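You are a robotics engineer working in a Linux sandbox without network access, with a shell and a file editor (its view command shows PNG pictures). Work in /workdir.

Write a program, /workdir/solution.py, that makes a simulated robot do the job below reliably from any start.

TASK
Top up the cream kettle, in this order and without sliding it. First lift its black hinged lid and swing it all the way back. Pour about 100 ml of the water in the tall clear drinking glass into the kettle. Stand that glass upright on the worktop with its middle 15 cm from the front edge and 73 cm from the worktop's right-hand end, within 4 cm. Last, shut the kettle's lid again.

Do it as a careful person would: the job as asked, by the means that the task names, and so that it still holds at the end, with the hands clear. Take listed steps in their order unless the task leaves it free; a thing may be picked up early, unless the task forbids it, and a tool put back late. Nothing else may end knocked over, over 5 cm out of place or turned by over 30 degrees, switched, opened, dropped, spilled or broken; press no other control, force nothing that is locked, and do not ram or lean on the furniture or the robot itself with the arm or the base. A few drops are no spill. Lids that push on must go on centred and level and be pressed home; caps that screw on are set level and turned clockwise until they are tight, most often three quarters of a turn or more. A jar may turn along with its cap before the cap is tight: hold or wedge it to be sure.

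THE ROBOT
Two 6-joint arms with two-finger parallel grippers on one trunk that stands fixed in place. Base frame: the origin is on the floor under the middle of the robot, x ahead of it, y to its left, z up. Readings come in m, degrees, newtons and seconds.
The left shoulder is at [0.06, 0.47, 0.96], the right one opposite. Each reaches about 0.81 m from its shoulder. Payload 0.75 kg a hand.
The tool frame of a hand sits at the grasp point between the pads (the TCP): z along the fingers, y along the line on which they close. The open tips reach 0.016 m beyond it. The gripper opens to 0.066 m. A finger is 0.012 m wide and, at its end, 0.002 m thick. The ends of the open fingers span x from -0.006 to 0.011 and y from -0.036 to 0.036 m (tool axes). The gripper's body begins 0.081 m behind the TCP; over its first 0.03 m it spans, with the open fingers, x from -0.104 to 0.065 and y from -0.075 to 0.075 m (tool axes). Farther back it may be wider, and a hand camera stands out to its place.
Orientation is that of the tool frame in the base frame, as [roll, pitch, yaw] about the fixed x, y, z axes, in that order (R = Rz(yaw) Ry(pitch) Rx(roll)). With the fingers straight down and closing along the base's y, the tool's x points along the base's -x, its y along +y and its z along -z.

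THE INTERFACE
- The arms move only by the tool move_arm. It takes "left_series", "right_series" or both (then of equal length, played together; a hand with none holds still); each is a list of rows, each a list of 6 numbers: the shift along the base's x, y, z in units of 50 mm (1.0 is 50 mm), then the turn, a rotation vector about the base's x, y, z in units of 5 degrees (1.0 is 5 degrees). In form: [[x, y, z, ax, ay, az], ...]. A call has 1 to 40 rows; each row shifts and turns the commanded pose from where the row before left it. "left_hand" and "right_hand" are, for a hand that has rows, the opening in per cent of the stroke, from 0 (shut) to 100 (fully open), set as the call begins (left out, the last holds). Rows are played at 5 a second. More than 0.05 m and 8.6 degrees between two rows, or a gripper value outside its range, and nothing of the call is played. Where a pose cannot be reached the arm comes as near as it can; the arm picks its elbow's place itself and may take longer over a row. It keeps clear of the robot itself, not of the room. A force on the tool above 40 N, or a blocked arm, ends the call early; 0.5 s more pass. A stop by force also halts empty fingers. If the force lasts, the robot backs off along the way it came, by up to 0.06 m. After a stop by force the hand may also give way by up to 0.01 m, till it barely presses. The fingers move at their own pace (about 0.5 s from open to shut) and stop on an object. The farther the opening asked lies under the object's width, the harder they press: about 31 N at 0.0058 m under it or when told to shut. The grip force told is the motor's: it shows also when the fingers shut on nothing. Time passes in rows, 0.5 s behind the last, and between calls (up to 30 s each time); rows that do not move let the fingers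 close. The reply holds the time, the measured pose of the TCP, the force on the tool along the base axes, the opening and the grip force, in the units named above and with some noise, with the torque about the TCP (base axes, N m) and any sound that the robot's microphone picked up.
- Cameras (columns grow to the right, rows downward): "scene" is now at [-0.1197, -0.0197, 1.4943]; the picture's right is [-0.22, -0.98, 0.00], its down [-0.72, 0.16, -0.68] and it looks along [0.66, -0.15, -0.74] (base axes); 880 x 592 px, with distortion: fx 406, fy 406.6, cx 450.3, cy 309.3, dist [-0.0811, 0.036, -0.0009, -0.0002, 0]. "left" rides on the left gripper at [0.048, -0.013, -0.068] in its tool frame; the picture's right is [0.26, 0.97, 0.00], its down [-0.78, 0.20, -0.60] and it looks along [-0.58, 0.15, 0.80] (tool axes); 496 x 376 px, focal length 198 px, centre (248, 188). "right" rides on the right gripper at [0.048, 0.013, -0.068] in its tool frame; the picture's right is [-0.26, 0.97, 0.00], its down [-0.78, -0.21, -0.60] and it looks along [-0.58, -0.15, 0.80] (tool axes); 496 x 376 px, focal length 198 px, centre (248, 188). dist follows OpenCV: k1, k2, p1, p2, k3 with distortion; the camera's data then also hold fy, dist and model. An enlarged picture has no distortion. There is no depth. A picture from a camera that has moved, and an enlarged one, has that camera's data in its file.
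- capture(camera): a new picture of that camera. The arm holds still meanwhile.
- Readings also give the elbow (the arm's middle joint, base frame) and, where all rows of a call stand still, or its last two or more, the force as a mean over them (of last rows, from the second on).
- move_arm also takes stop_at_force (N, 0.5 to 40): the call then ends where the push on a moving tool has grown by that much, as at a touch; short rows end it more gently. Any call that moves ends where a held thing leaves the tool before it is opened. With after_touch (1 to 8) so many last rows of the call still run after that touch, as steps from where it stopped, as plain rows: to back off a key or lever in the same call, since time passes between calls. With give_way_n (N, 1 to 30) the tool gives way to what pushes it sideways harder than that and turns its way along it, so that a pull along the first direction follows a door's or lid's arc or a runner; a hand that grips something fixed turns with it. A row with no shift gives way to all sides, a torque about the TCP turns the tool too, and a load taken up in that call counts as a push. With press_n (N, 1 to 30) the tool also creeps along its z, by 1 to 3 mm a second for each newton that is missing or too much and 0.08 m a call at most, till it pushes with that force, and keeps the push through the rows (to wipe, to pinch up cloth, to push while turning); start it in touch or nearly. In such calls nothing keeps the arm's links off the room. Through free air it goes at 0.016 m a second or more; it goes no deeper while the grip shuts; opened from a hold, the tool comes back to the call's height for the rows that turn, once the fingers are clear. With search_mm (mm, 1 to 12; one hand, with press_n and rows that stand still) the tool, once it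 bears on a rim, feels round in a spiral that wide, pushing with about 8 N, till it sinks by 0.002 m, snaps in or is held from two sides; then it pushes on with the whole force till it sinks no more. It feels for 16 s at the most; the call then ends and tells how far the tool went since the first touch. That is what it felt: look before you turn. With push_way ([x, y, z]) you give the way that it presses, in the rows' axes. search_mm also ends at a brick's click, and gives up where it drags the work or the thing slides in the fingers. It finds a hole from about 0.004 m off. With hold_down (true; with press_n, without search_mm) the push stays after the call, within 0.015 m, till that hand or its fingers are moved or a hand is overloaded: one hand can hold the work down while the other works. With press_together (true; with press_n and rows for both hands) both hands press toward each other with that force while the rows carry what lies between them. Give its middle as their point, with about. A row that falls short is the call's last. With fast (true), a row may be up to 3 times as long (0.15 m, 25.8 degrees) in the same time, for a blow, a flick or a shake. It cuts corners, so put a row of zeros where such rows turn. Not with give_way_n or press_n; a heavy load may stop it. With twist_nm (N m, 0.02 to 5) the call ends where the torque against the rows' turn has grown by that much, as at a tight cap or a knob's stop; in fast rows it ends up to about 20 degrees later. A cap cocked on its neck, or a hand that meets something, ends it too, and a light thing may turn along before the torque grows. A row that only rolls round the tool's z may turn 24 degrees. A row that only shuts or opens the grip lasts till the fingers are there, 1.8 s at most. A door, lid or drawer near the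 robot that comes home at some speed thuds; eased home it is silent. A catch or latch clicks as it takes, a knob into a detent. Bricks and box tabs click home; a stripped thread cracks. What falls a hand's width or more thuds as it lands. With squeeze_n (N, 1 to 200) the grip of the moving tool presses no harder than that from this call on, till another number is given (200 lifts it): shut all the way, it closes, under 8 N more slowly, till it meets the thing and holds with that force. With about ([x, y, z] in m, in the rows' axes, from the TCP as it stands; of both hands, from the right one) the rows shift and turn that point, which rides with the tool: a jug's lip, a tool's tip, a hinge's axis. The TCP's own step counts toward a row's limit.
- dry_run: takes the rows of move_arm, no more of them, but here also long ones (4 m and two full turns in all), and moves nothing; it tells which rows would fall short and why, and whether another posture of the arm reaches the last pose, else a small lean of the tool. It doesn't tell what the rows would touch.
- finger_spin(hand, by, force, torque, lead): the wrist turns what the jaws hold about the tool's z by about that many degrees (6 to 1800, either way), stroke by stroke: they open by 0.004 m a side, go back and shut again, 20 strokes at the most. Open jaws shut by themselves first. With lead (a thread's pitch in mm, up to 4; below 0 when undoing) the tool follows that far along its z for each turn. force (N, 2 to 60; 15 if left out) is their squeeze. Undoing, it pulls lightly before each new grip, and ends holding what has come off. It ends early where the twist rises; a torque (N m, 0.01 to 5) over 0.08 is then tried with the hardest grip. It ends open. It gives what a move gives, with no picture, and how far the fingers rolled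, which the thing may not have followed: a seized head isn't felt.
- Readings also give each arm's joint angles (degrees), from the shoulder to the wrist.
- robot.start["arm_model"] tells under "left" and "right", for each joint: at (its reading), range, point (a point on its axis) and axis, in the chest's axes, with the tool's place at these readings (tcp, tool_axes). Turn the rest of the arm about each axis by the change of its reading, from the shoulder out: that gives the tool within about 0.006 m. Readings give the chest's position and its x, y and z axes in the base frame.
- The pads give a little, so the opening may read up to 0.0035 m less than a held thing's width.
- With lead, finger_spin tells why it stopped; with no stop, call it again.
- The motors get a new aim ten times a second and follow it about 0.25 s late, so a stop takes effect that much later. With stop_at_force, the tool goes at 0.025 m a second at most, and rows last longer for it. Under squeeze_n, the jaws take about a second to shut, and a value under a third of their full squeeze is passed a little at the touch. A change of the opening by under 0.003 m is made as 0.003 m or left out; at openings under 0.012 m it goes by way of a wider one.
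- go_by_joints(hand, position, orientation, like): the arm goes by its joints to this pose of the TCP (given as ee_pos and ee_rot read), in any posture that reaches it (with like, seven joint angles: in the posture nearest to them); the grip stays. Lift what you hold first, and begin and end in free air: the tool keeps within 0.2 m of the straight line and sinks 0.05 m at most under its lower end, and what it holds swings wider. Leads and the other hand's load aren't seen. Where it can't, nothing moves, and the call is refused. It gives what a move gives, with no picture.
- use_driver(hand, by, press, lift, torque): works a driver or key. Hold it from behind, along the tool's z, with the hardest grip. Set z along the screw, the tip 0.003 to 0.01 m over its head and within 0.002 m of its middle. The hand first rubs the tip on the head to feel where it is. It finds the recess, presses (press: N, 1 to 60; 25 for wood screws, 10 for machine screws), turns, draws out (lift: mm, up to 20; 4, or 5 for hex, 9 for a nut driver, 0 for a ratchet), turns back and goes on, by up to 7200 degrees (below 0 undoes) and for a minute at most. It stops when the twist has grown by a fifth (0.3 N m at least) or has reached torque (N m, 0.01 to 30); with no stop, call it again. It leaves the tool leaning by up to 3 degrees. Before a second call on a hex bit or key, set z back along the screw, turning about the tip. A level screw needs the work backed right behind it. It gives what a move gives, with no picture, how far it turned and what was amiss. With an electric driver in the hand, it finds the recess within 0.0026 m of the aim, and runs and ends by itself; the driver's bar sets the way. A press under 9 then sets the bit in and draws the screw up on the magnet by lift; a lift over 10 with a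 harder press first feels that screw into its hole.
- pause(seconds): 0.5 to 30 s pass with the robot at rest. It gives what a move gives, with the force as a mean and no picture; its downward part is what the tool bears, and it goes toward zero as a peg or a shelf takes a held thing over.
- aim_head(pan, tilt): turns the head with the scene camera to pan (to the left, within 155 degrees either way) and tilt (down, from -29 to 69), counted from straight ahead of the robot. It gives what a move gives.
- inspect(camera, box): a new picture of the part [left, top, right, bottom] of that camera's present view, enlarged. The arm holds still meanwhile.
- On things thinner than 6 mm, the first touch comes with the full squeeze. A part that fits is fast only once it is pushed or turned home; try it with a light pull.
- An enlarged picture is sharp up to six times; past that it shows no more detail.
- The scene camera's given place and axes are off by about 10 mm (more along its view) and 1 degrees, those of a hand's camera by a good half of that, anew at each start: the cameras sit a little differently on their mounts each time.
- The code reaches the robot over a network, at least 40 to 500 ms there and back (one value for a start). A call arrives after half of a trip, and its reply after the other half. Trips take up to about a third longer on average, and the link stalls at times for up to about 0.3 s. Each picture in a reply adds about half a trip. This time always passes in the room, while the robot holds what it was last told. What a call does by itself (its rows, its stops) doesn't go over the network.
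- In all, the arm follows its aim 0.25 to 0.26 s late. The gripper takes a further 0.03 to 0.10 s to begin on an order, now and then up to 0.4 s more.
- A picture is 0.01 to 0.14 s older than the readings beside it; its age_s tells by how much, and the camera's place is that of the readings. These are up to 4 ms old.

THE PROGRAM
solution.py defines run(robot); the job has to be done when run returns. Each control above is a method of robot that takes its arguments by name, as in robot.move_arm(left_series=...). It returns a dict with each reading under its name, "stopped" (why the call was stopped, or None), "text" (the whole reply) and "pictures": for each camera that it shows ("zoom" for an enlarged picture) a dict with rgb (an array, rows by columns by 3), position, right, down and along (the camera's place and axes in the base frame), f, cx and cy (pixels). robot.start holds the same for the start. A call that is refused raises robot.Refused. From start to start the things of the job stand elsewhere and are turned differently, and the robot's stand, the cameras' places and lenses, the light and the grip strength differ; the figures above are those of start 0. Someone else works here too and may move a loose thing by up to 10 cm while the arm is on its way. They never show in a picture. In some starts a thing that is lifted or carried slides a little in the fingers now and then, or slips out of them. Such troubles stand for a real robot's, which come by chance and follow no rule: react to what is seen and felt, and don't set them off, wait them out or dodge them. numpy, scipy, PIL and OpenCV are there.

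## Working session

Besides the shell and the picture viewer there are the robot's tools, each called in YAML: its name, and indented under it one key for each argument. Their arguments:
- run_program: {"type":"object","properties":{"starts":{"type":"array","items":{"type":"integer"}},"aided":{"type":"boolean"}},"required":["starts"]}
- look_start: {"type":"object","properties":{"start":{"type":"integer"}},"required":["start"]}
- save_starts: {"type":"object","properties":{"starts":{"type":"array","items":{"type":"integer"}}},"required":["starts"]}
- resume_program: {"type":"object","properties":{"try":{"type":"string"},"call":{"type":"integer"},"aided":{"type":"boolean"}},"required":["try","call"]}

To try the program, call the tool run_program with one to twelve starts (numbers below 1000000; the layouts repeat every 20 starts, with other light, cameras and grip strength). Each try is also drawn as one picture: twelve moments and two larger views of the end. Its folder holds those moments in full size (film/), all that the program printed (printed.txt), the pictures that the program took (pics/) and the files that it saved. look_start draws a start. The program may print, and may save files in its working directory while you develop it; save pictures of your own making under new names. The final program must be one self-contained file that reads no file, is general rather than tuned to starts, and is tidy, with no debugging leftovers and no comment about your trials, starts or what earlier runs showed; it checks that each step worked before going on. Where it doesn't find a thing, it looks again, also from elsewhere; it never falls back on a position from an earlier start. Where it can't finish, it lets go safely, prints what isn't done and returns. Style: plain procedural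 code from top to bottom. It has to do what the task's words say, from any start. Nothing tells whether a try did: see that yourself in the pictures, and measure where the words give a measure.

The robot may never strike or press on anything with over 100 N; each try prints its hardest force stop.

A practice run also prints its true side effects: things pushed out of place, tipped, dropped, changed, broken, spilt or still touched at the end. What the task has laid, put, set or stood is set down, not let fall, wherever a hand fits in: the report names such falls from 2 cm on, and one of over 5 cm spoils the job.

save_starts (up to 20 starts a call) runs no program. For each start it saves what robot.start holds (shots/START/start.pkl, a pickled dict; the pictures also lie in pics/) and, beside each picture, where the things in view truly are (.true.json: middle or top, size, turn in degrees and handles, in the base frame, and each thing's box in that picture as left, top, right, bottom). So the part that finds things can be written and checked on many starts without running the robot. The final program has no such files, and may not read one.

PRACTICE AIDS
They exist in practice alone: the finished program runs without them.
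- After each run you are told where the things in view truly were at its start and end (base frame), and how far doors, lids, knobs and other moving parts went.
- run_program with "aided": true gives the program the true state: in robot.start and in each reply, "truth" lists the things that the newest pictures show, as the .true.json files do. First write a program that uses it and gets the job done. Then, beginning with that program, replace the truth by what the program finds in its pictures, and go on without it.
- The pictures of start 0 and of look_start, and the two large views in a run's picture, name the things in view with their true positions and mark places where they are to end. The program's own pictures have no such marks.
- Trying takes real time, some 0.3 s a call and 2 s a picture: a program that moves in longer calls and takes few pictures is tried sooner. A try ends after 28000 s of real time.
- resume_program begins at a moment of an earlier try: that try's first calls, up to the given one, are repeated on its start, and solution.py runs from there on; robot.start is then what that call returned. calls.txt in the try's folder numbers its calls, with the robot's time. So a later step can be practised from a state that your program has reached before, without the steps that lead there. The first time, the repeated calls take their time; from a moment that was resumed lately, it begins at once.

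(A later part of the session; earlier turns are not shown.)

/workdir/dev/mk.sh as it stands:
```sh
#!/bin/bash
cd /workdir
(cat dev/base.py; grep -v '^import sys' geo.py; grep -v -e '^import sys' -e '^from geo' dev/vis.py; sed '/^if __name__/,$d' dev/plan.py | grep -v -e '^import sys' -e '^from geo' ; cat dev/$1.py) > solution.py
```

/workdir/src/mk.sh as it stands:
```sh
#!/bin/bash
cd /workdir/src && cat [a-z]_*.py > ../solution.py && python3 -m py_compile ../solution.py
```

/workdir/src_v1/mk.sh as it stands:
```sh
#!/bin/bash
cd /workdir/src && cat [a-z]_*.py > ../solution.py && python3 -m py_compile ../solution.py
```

```bash
cd /workdir && bash src/mk.sh && wc -l src/*.py && cat src/a_head.py
```

```text
  235 src/a_head.py
  250 src/b_plan.py
  273 src/c_vision.py
  186 src/d_find.py
  172 src/e_move.py
  355 src/f_job.py
   23 src/z_dbg.py
 1494 total
"""Top up the kettle from the tall glass, stand the glass at its place, shut the lid."""
import cv2
import numpy as np
from scipy.optimize import least_squares
from scipy.spatial.transform import Rotation

X, Y, Z = np.eye(3)
HANDS = ("left", "right")
OTHER = {"left": "right", "right": "left"}

# The job
POUR_ML = 100.0
GOAL_FROM_EDGE = 0.15
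GOAL_FROM_END = 0.73
WORKTOP_Z = 0.91

# The kettle, in its own frame: origin under its axis, x toward the handle
RIM_Z = 0.196
MOUTH_R = 0.055
HINGE = np.array([0.0625, 0.0, 0.199])
KNOB = np.array([-0.012, 0.0, 0.2195])
LID_OPEN = 82.0

# The glass
GLASS_H = 0.15
GLASS_R = 0.0315
RIM_R = 0.031
BORE_R = 0.0287
FLOOR_H = 0.013
GRIP_HEIGHT = 0.09
GRIP_PITCH = 20.0
LIFT = 0.03
STREAM_THROW = 0.012

# The arms
SHOULDER = {"left": np.array([0.06, 0.47, 0.96]), "right": np.array([0.06, -0.47, 0.96])}
INWARD = {"left": -1, "right": 1}
UPPER_ARM, FOREARM, WRIST_TO_TCP, ARM_BEND = 0.3059, 0.300, 0.1998, 11.25
JOINT_LOW = np.array([-175, -104, 2, -175, -105, -175])
JOINT_HIGH = np.array([175, 70, 178, 175, 126, 175])
JOINT_PLAY = np.array([0.14, 0.8, 0.38, 0.15, 0.2, 0.12])  # degrees by which friction holds a joint back
SHOULDER_SAG = 4.0  # degrees for each metre that the wrist is held out

# A grip on the glass: the hand, whether its wrist is bent inward (1) or outward (-1), and the
# wrist's posture. The joints' limits allow no change of grip while the glass is held.
GRIPS = [(hand, way, posture) for hand in HANDS for way in (1, -1) for posture in (0, 1)]
RELAY_COST = 6.0


class Trouble(Exception):
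    """A step cannot be finished."""


# ---------------------------------------------------------------- geometry

def unit(v):
    v = np.asarray(v, float)
    return v / (np.linalg.norm(v, axis=-1, keepdims=True) + 1e-12)


def rotation(vector):
    """Rotation matrices for rotation vectors in degrees."""
    vector = np.radians(np.asarray(vector, float))
    return Rotation.from_rotvec(vector.reshape(-1, 3)).as_matrix().reshape(vector.shape + (3,))


def turn(axis, degrees):
    return rotation(np.asarray(degrees, float)[..., None] * axis)


def flip(R):
    return np.swapaxes(R, -1, -2)


def turn_between(A, B):
    """The rotation vectors, in degrees, that take the axes A to the axes B."""
    D = B @ flip(A)
    return np.degrees(Rotation.from_matrix(D.reshape(-1, 3, 3)).as_rotvec()).reshape(D.shape[:-1])


def swing_between(a, b):
    """The shortest rotation vector, in degrees, that takes the direction a to the direction b."""
    return unit(np.cross(a, b)) * np.degrees(np.arccos(np.clip(a @ b, -1, 1)))


def apply(R, v):
    return (R @ np.asarray(v, float)[..., None])[..., 0]


def grid(*axes):
    return np.stack(np.meshgrid(*axes, indexing="ij"), -1).reshape(-1, len(axes))


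def bearing(v):
    return np.degrees(np.arctan2(v[..., 1], v[..., 0]))


def tool_axes(azimuth, pitch):
    """Fingers pointing to the azimuth and down by the pitch, with the hand camera on top."""
    return turn(Z, azimuth) @ turn(Y, 90 + np.asarray(pitch)) @ turn(Z, 180)


# ---------------------------------------------------------------- arm model

def arm_pose(hand, q):
    side, q = INWARD[hand], q.T
    swing = turn(Z, side * q[0])
    fore = swing @ turn(Y, q[1] + q[2])
    R = fore @ turn(Z, side * q[3]) @ turn(Y, q[4]) @ turn(Z, side * q[5])
    elbow = SHOULDER[hand] + swing @ turn(Y, q[1] + ARM_BEND) @ Z * UPPER_ARM
    return elbow + fore[..., 2] * FOREARM + R[..., 2] * WRIST_TO_TCP, R


def arm_joints(hand, p, R):
    """Joint angles for both wrist postures, the elbow, the wrist and the reach to spare."""
    side = INWARD[hand]
    wrist = p - R[..., 2] * WRIST_TO_TCP
    w = wrist - SHOULDER[hand]
    spare = UPPER_ARM + FOREARM - np.linalg.norm(w, axis=-1)
    d = UPPER_ARM + FOREARM - np.clip(spare, 1e-4, 0.55)
    swing = bearing(w)
    lean = np.degrees(np.arctan2(np.hypot(w[..., 0], w[..., 1]), w[..., 2])
                      - np.arccos((UPPER_ARM ** 2 + d ** 2 - FOREARM ** 2) / (2 * UPPER_ARM * d)))
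    fold = np.degrees(np.arccos((d ** 2 - UPPER_ARM ** 2 - FOREARM ** 2) / (2 * UPPER_ARM * FOREARM)))
    upper = turn(Z, swing) @ turn(Y, lean)
    W = flip(upper @ turn(Y, fold)) @ R
    bend = np.degrees(np.arccos(np.clip(W[..., 2, 2], -1, 1)))
    q = [np.stack([side * swing, lean - ARM_BEND, fold + ARM_BEND, side * bearing(s * W[..., 2]), s * bend,
                   side * bearing(s * W[..., 2, :] * [-1, 1, 1])], -1) for s in (1, -1)]
    return np.array(q), SHOULDER[hand] + upper[..., 2] * UPPER_ARM, wrist, spare


def displaced(hand, posture, p, R, error):
    """The poses with an error added: degrees for each joint, then a shift and a turn of the whole."""
    p, R = arm_pose(hand, arm_joints(hand, p, R)[0][posture] + error[:6])
    return p + error[6:9], rotation(error[9:]) @ R


def ease(hand, p, R):
    """For paths p[..., step, 3] and both wrist postures: the least margin, in degrees or
    millimetres, to a joint's limit, to the straight wrist and to the reach at which the joints'
    friction begins to read as a hard push."""
    q, _, _, spare = arm_joints(hand, p, R)
    q = np.degrees(np.unwrap(np.radians(q), axis=-2))
    to_limit = np.minimum(q - JOINT_LOW, JOINT_HIGH - q).min(-1)
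    return np.minimum(np.minimum(to_limit, 1.5 * (np.abs(q[..., 4]) - 10)), 800 * (spare - 0.02)).min(-1)


def hand_balls(opening):
    """Balls (x, y, z, radius) in the tool frame that fill the gripper."""
    finger = [(-.001, .001, .013, .003), (.007, .001, .013, .003), (-.003, .003, 0, .004), (.009, .003, 0, .004),
              (-.006, .005, -.015, .005), (.012, .005, -.015, .005), (-.011, .008, -.03, .007),
              (.017, .008, -.03, .007), (-.016, .012, -.05, .011), (.024, .012, -.05, .011),
              (-.012, .012, -.07, .013), (.02, .012, -.07, .013)]
    balls = [(x, s * (opening / 2 + y), z, r) for s in (1, -1) for x, y, z, r in finger]
    balls += [(x, y, -.096, .019) for x in (-.018, .018) for y in (-.06, -.03, 0, .03, .06)]
    balls += [(-.087, 0, -.116, .031), (-.05, 0, -.125, .022), (.052, 0, -.072, .022),
              (0, 0, -.145, .04), (0, 0, -.2, .045)]
    return np.array(balls)


def loaded_balls(hold):
    """The same for a gripper with the glass in it; hold is the glass's pose in the tool frame."""
    glass = [(0, 0, z, GLASS_R) for z in (0.035, 0.06, 0.09, 0.115)]
    glass += [(*(turn(Z, a) @ X * 0.026)[:2], z, 0.007) for a in range(0, 360, 45) for z in (0.006, 0.144)]
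    glass = np.array(glass)
    glass[:, :3] = hold[0] + glass[:, :3] @ hold[1].T
    return np.vstack([hand_balls(2 * GLASS_R), glass])


def arm_balls(hand, p, R, balls):
    """Middles and radii of the balls that fill the hand and the forearm at these poses."""
    _, elbow, wrist, _ = arm_joints(hand, p, R)
    part = np.array([[0.2], [0.4], [0.6], [0.8]])
    fore = wrist[..., None, :] * (1 - part) + elbow[..., None, :] * part
    middles = np.concatenate([p[..., None, :] + balls[:, :3] @ flip(R), fore], -2)
    return middles.astype(np.float32), np.r_[balls[:, 3], [0.04] * 4]


# ---------------------------------------------------------------- room model

def to_corner(a, b):
    return np.hypot(np.maximum(a, 0), np.maximum(b, 0)) + np.minimum(np.maximum(a, b), 0)


def to_segment(P, a, b):
    d = np.subtract(b, a)
    t = np.clip((P - a) @ d / (d @ d), 0, 1)
    return np.linalg.norm(P - a - t[..., None] * d, axis=-1)


def to_body(P):
    """Distance from points in the kettle's frame to its body, spout, handle and switch."""
    d = to_corner(np.hypot(P[..., 0], P[..., 1]) - (0.082 - 0.112 * P[..., 2]), P[..., 2] - RIM_Z)
    for a, b, r in (([-.05, 0, .18], [-.074, 0, .188], .011), ([.06, 0, .177], [.113, 0, .179], .012),
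                    ([.123, 0, .168], [.127, 0, .05], .013), ([.04, -.07, .022], [.055, -.1, .022], .018)):
        d = np.minimum(d, to_segment(P, a, b) - r)
    return d


def to_lid(P, angle, with_knob=True):
    cos, sin = np.cos(np.radians(angle)), np.sin(np.radians(angle))
    x, y, z = P[..., 0] - HINGE[0], P[..., 1], P[..., 2] - HINGE[2]
    u, v = x * cos - z * sin + HINGE[0], x * sin + z * cos
    out = np.hypot(u, y)
    dome = 0.009 - 0.006 * np.minimum(out / 0.059, 1) ** 2
    d = to_corner(np.maximum(out - 0.059, -0.038 - u), np.maximum(-0.003 - v, v - dome))
    if with_knob:
        d = np.minimum(d, np.sqrt((u - KNOB[0]) ** 2 + y ** 2 + (v - 0.02) ** 2) - 0.012)
    return d


def to_room(room, P):
    """Distance to the standing glass, the worktop, the crockery at its back and the wall cabinet."""
    back, up = P[..., 0] - room["edge"], P[..., 2] - WORKTOP_Z
    d = np.minimum(to_corner(0.33 - back, up - 0.11), to_corner(0.45 - back, up - 0.3))
    d = np.minimum(d, np.minimum(up + 0.012, to_corner(0.34 - back, 0.48 - up)))
    if room["glass"] is not None:
        off = P - room["glass"]
        d = np.minimum(d, to_corner(np.hypot(off[..., 0], off[..., 1]) - GLASS_R, off[..., 2] - GLASS_H))
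    return d


def in_kettle(room, P):
    return (P - room["kettle"]) @ turn(Z, room["yaw"])


def gaps(room, hand, p, R, balls, others=()):
    """The arm's least distance to everything known, in millimetres, at each pose."""
    P, r = arm_balls(hand, p, R, balls)
    K = in_kettle(room, P)
    d = np.minimum(np.minimum(to_body(K), to_lid(K, room["lid"])), to_room(room, P))
    for middle, radius in others:
        d = np.minimum(d, np.linalg.norm(P - middle, axis=-1) - radius)
    return 1000 * (d - r).min(-1)
```

```bash
cd /workdir && cat src/b_plan.py
```

```text
# ---------------------------------------------------------------- planning

def best_of(ease_of, gap_of, bonus, need_gap, enough_ease=20):
    """Picks among candidate paths. ease_of is [posture, candidate]; gap_of(indices) gives the
    candidates' least gaps. Returns the score, the candidate and the wrist posture, or None."""
    margin = ease_of.max(0)
    hope = np.where(margin > 2, np.minimum(margin, enough_ease) + bonus, -np.inf)
    order = np.argsort(-hope)[:np.isfinite(hope).sum()]
    best = None
    for part in np.array_split(order, len(order) // 60 + 1):
        if not len(part) or (best and best[0] >= hope[part[0]]):
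            break
        gap = gap_of(part)
        score = np.where(gap > 0, hope[part] - 30 * np.maximum(1 - gap / need_gap, 0), -np.inf)
        if np.isfinite(score.max()) and (not best or score.max() > best[0]):
            i = part[score.argmax()]
            best = (score.max(), i, ease_of[:, i].argmax())
    return best


def only(ease_of, posture):
    """Rules out the other wrist posture, unless posture is None."""
    if posture is not None:
        ease_of[1 - posture] = -np.inf
    return ease_of


def knob_path(room, options, angles):
    """Tool poses that ride on the knob. An option gives the fingers' azimuth and pitch with the
    lid shut, and how far toward their tips the knob lies."""
    K = turn(Z, room["yaw"])
    R = turn(K[:, 1], angles) @ tool_axes(options[..., 0], options[..., 1])[..., None, :, :]
    knob = room["kettle"] + (HINGE + turn(Y, angles) @ (KNOB - HINGE)) @ K.T
    return knob - R[..., 2] * options[..., 2, None, None], R


def aloof(p, R):
    """The same poses drawn back and up, from where the hand camera sees the kettle."""
    return p - R[..., 2] * 0.04 + Z * 0.025, R


def plan_opening(room, hand):
    """How this hand can take the knob and swing the lid: (score, option, posture) or None."""
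    options = grid(bearing(room["kettle"] - SHOULDER[hand]) + np.arange(-70, 71, 4.),
                   (10, 13, 16, 20, 24, 30, 36), (0.002, 0.008))
    angles = np.linspace(0, LID_OPEN, 8)
    p, R = knob_path(room, options, angles)
    above = aloof(p, R)[0]

    def gap_of(i):
        P, r = arm_balls(hand, p[i], R[i], hand_balls(0.021))
        K = in_kettle(room, P)
        d = np.minimum(to_body(K) - 0.004, to_lid(K, angles[:, None], False))
        return np.minimum(1000 * (np.minimum(d, to_room(room, P) - 0.02) - r).min((1, 2)),
                          gaps(room, hand, above[i], R[i], hand_balls(0.066)).min(1) - 14)

    best = best_of(ease(hand, np.concatenate([above[:, ::-1], p], 1), np.concatenate([R[:, ::-1], R], 1)), gap_of,
                   -0.3 * np.abs(options[:, 1] - 22) - 600 * options[:, 2], 4, 26)
    return best and (best[0], options[best[1]], best[2])


def sweep_path(room, options):
    """Tool poses that take the fingertips from behind the raised lid to above the kettle's middle.
    An option gives the fingers' azimuth and pitch, and how far to the side they pass."""
    way = grid(np.linspace(0.125, 0.015, 4), [0], [0.275]) + options[..., 2, None, None] * Y
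    p = room["kettle"] + way @ turn(Z, room["yaw"]).T
    return p, np.broadcast_to(tool_axes(options[..., 0], options[..., 1])[..., None, :, :], p.shape + (3,))


def plan_shutting(room, hand):
    """How this hand can tip the lid shut: (score, option, posture) or None."""
    options = grid(bearing(room["kettle"] - SHOULDER[hand]) + np.arange(-70, 71, 5.), np.arange(-14, 57, 7.),
                   np.linspace(-0.036, 0.036, 5))
    p, R = sweep_path(room, options)
    best = best_of(ease(hand, p, R), lambda i: np.minimum(gaps(room, hand, p[i, 0], R[i, 0], hand_balls(0)),
                                                          gaps({**room, "lid": 0}, hand, p[i], R[i], hand_balls(0)).min(1)),
                   -0.05 * np.abs(options[:, 1] - 25) - 100 * np.abs(options[:, 2]), 28)
    return best and (best[0], options[best[1]], best[2])


def choose_hand(room, plan):
    """The hand for which this planner finds the better way, its option and its wrist's posture."""
    found = [(*best, hand) for hand in HANDS for best in [plan(room, hand)] if best]
    if not found:
        raise Trouble("neither hand can reach the lid")
    _, option, posture, hand = max(found, key=lambda way: way[0])
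    return hand, option, posture


def side_hold():
    """Pose of the glass in the tool frame when it is gripped from the side."""
    R = tool_axes(0, GRIP_PITCH)
    return -R.T @ Z * GRIP_HEIGHT, R.T


def carrying(hold, foot, axes):
    """The tool pose that puts the held glass's foot and axes here."""
    R = axes @ hold[1].T
    return foot - R @ hold[0], R


def pour_path(room, hold, option, tilts):
    """Tool poses that bring the lip over the kettle while tilting the glass. An option gives the
    fingers' azimuth, the side to which the foot swings, the tilt axis's skew, the lip's place over
    the mouth, and its shift from there when upright; both toward the foot, toward the arm and up."""
    option, tilts = np.asarray(option)[..., None, :], np.asarray(tilts)
    azimuth, side = option[..., 0], np.sign(option[..., 1])
    axis = turn(Z, azimuth + option[..., 2])[..., 0]
    foot_way = side[..., None] * np.cross(Z, axis)
    tip = turn(axis, side * tilts)
    shift = option[..., 3:6] + option[..., 6:9] * np.clip(1 - tilts[:, None] / 58, 0, 1) ** [2, 2, 1]
    lip = (room["kettle"] + Z * (RIM_Z + shift[..., 2:]) + foot_way * (STREAM_THROW + shift[..., :1])
           - axis * shift[..., 1:2])
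    return carrying(hold, lip - apply(tip, Z * GLASS_H - foot_way * GLASS_R), tip @ turn(Z, azimuth))


def plan_pour(room, grip, hold):
    """How the glass can be poured from with this grip: the score and the option for pour_path."""
    hand, way, posture = grip
    low, high = np.array([[-10, -1, -25, -0.02, -0.02, 0.04, 0, 0, 0], [70, 1, 25, 0.02, 0.02, 0.085, 0.14, 0.08, 0.14]])
    dice, found = np.random.default_rng(0), (-np.inf, None, None)
    for stride in (1, 1, 0.2, 0.15, 0.1, 0.07):
        if stride == 1 or found[1] is None:
            drawn = dice.uniform(low, high, (1500, 9))
        else:
            drawn = np.clip(found[2] + stride * (high - low) * dice.normal(size=(500, 9)), low, high)
        options = np.c_[bearing(room["kettle"] - SHOULDER[hand]) + way * INWARD[hand] * drawn[:, 0], drawn[:, 1:]]
        p, R = pour_path(room, hold, options, [0, 10, 20, 30, 40, 50, 60, 72, 84])
        roll = arm_joints(hand, p[:, 0], R[:, 0])[0][posture, :, 3]
        margin = np.where(roll * way * (1 - 2 * posture) > 10, only(ease(hand, p, R), posture), -np.inf)
        bonus = (9 + 3 * way - 0.1 * np.abs(drawn[:, 2]) - (np.hypot(drawn[:, 3], drawn[:, 4]) / 0.012) ** 2
                 - 200 * drawn[:, 5] - 5 * drawn[:, 6:].sum(1))
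        best = best_of(np.where(np.minimum(margin, 20) + bonus > found[0], margin, -np.inf),
                       lambda i: gaps({**room, "glass": None}, hand, p[i], R[i], loaded_balls(hold)).min(1), bonus, 24)
        if best and best[0] > found[0]:
            found = best[0], options[best[1]], drawn[best[1]]
    return found[:2]


def side_path(foot, azimuth):
    """Poses from which the hand looks at an upright glass, far and near, the grip and the lift."""
    R = tool_axes(azimuth, GRIP_PITCH)[..., None, :, :]
    back, up = np.array([[0.08, 0.045, 0, 0], [0.085, 0.003, 0, LIFT]])[..., None]
    p = foot[..., None, :] + Z * (GRIP_HEIGHT + up) - turn(Z, azimuth)[..., None, :, 0] * back
    return p, np.broadcast_to(R, p.shape + (3,))


def side_access(room, hand, way, feet):
    """How easily the hand takes or leaves the glass at these places, and from which azimuths;
    both as [posture, place]."""
    offsets = np.arange(10, 81, 7.)
    azimuths = bearing(feet - SHOULDER[hand])[:, None] + way * INWARD[hand] * offsets
    p, R = side_path(feet[:, None], azimuths)
    margin = ease(hand, p, R)
    gap, easy = np.zeros(azimuths.shape), margin.max(0) > 2
    gap[easy] = gaps({**room, "glass": None}, hand, p[easy], R[easy], hand_balls(0.066)).min(1)
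    score = np.minimum(margin, 20) - 30 * np.maximum(1 - gap / 30, 0) - 0.03 * np.abs(offsets - 35) - (way < 0)
    score = np.where((margin > 2) & (gap > 0), score, -np.inf)
    return score.max(-1), azimuths[np.arange(len(feet)), score.argmax(-1)]


def goal_of(room):
    return np.array([room["edge"] + GOAL_FROM_EDGE, room["end"] + GOAL_FROM_END, WORKTOP_Z])


def free_places(room):
    """Where the glass may stand for a while, in sight and apart from its goal, and how good each is."""
    feet = grid(room["edge"] + np.arange(0.055, 0.24, 0.02), room["end"] + np.arange(0.15, 0.9, 0.02), [WORKTOP_Z])
    K = in_kettle(room, feet[:, None] + Z * np.array([[0.02], [0.08], [0.15]]))
    to_kettle = np.minimum(to_body(K), to_lid(K, room["lid"])).min(1) - GLASS_R
    in_sight = sight_is_free(K[:, 0], in_kettle(room, room["eye"]), lambda Q: to_body(Q) - GLASS_R)
    worth = 20 - 400 * np.maximum(0.05 - to_kettle, 0) - 200 * np.maximum(room["edge"] + 0.08 - feet[:, 0], 0)
    keep = in_sight & (to_kettle > 0.025) & (np.linalg.norm(feet - goal_of(room), axis=1) > 0.07)
    return feet[keep], worth[keep]


def plan_carry(room, to_pour, grip=None):
    """The next leg of the glass's way, either to a hand that can pour or to the goal. The way may
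    lead over free places, where one grip leaves the glass and another takes it.
    Returns the grip and where that leaves the glass; None stands for pouring."""
    free, worth = free_places(room)
    feet, worth = np.vstack([free, goal_of(room), room["stood"]]), np.r_[worth, -np.inf, -np.inf]
    access = np.concatenate([side_access(room, hand, way, feet)[0] for hand, way, _ in GRIPS[::2]])
    access[:, :-2] = np.minimum(access[:, :-2], worth[:-2] + 0.1 * access[:, :-2])
    pouring = np.array([plan_pour(room, g, side_hold())[0] if to_pour else -np.inf for g in GRIPS])
    standing = np.full(len(feet), -np.inf)
    standing[-2] = -np.inf if to_pour else np.inf
    for _ in range(3):
        leaving = np.minimum(access, standing) - 3 * np.linalg.norm(feet - room["stood"], axis=1)
        holding = np.maximum(pouring, leaving.max(1))
        standing[:-2] = np.minimum(access, holding[:, None]).max(0)[:-2] - RELAY_COST
    taking = np.minimum(access[:, -1], holding) if grip is None else np.where([g == grip for g in GRIPS], holding, -np.inf)
    k = taking.argmax()
    if not np.isfinite(taking[k]):
        raise Trouble("no hand can bring the glass where it has to go")
    dbg('carry plan', GRIPS[k], taking[k], 'pour', pouring[k], feet[leaving[k].argmax()], access[k, -1], access[k, leaving[k].argmax()])
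    return GRIPS[k], None if pouring[k] >= holding[k] else feet[leaving[k].argmax()]


def plan_route(room, hand, posture, start, end, balls, others=()):
    """A smooth path between two poses that is easy for the arm and clear of the room.
    Its turns stray from the shortest only about the vertical, so a glass stays upright."""
    dice = np.random.default_rng(0)
    size = np.repeat([0, 0.15, 0.4, 0.7, 1.0], [1, 60, 150, 200, 200])[:, None, None]
    bends = (dice.normal(size=(len(size), 2, 4)) + [-0.3, 0, 0.6, 0]) * [0.1, 0.07, 0.1, 25] * size

    def paths(i, steps):
        t = np.linspace(0, 1, steps)[:, None]
        stray = np.hstack([t * (1 - t) ** 2, t ** 2 * (1 - t)]) * 6 @ bends[i]
        return (start[0] + t * (end[0] - start[0]) + stray[..., :3],
                turn(Z, stray[..., 3]) @ rotation(t * turn_between(start[1], end[1])) @ start[1])

    p, R = paths(slice(None), 25)
    length = np.linalg.norm(np.diff(p, axis=1), axis=-1).sum(1)
    wanted = np.full(p.shape[:2], 40.0)
    for pose in (start, end):
        there = gaps(room, hand, *pose, balls, others)
        wanted = np.minimum(wanted, there + 250 * np.linalg.norm(p - pose[0], axis=-1))
    best = best_of(only(ease(hand, p[:, 1:], R[:, 1:]), posture),
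                   lambda i: (gaps(room, hand, p[i], R[i], balls, others) - wanted[i]).min(1) + 25,
                   -15 * length - 0.02 * np.abs(bends[:, :, 3]).sum(1), 25)
    return best and paths(best[1], 60)


def folded(q):
    """The joints with the arm folded up out of the way and the wrist left as it is."""
    return np.r_[5, -40, 110, q[3:]]


def held_at_tilt(degrees):
    """Millilitres that stay in the glass at this tilt."""
    across = np.linspace(-1, 1, 201) * BORE_R
    depth = np.clip(GLASS_H - FLOOR_H - (BORE_R - across) * np.tan(np.radians(degrees))[..., None], 0, None)
    return 1e6 * (depth * 2 * np.sqrt(BORE_R ** 2 - across ** 2)).sum(-1) * BORE_R / 100


def tilt_that_leaves(millilitres):
    tilts = np.linspace(88, 0, 177)
    return np.interp(millilitres, held_at_tilt(tilts), tilts)


def volume_at(depth):
    """Millilitres in the upright glass when the water lies this far below the rim."""
    return 1e6 * np.pi * BORE_R ** 2 * (GLASS_H - FLOOR_H - depth)


def depth_of(millilitres):
    return GLASS_H - FLOOR_H - millilitres / (1e6 * np.pi * BORE_R ** 2)
```

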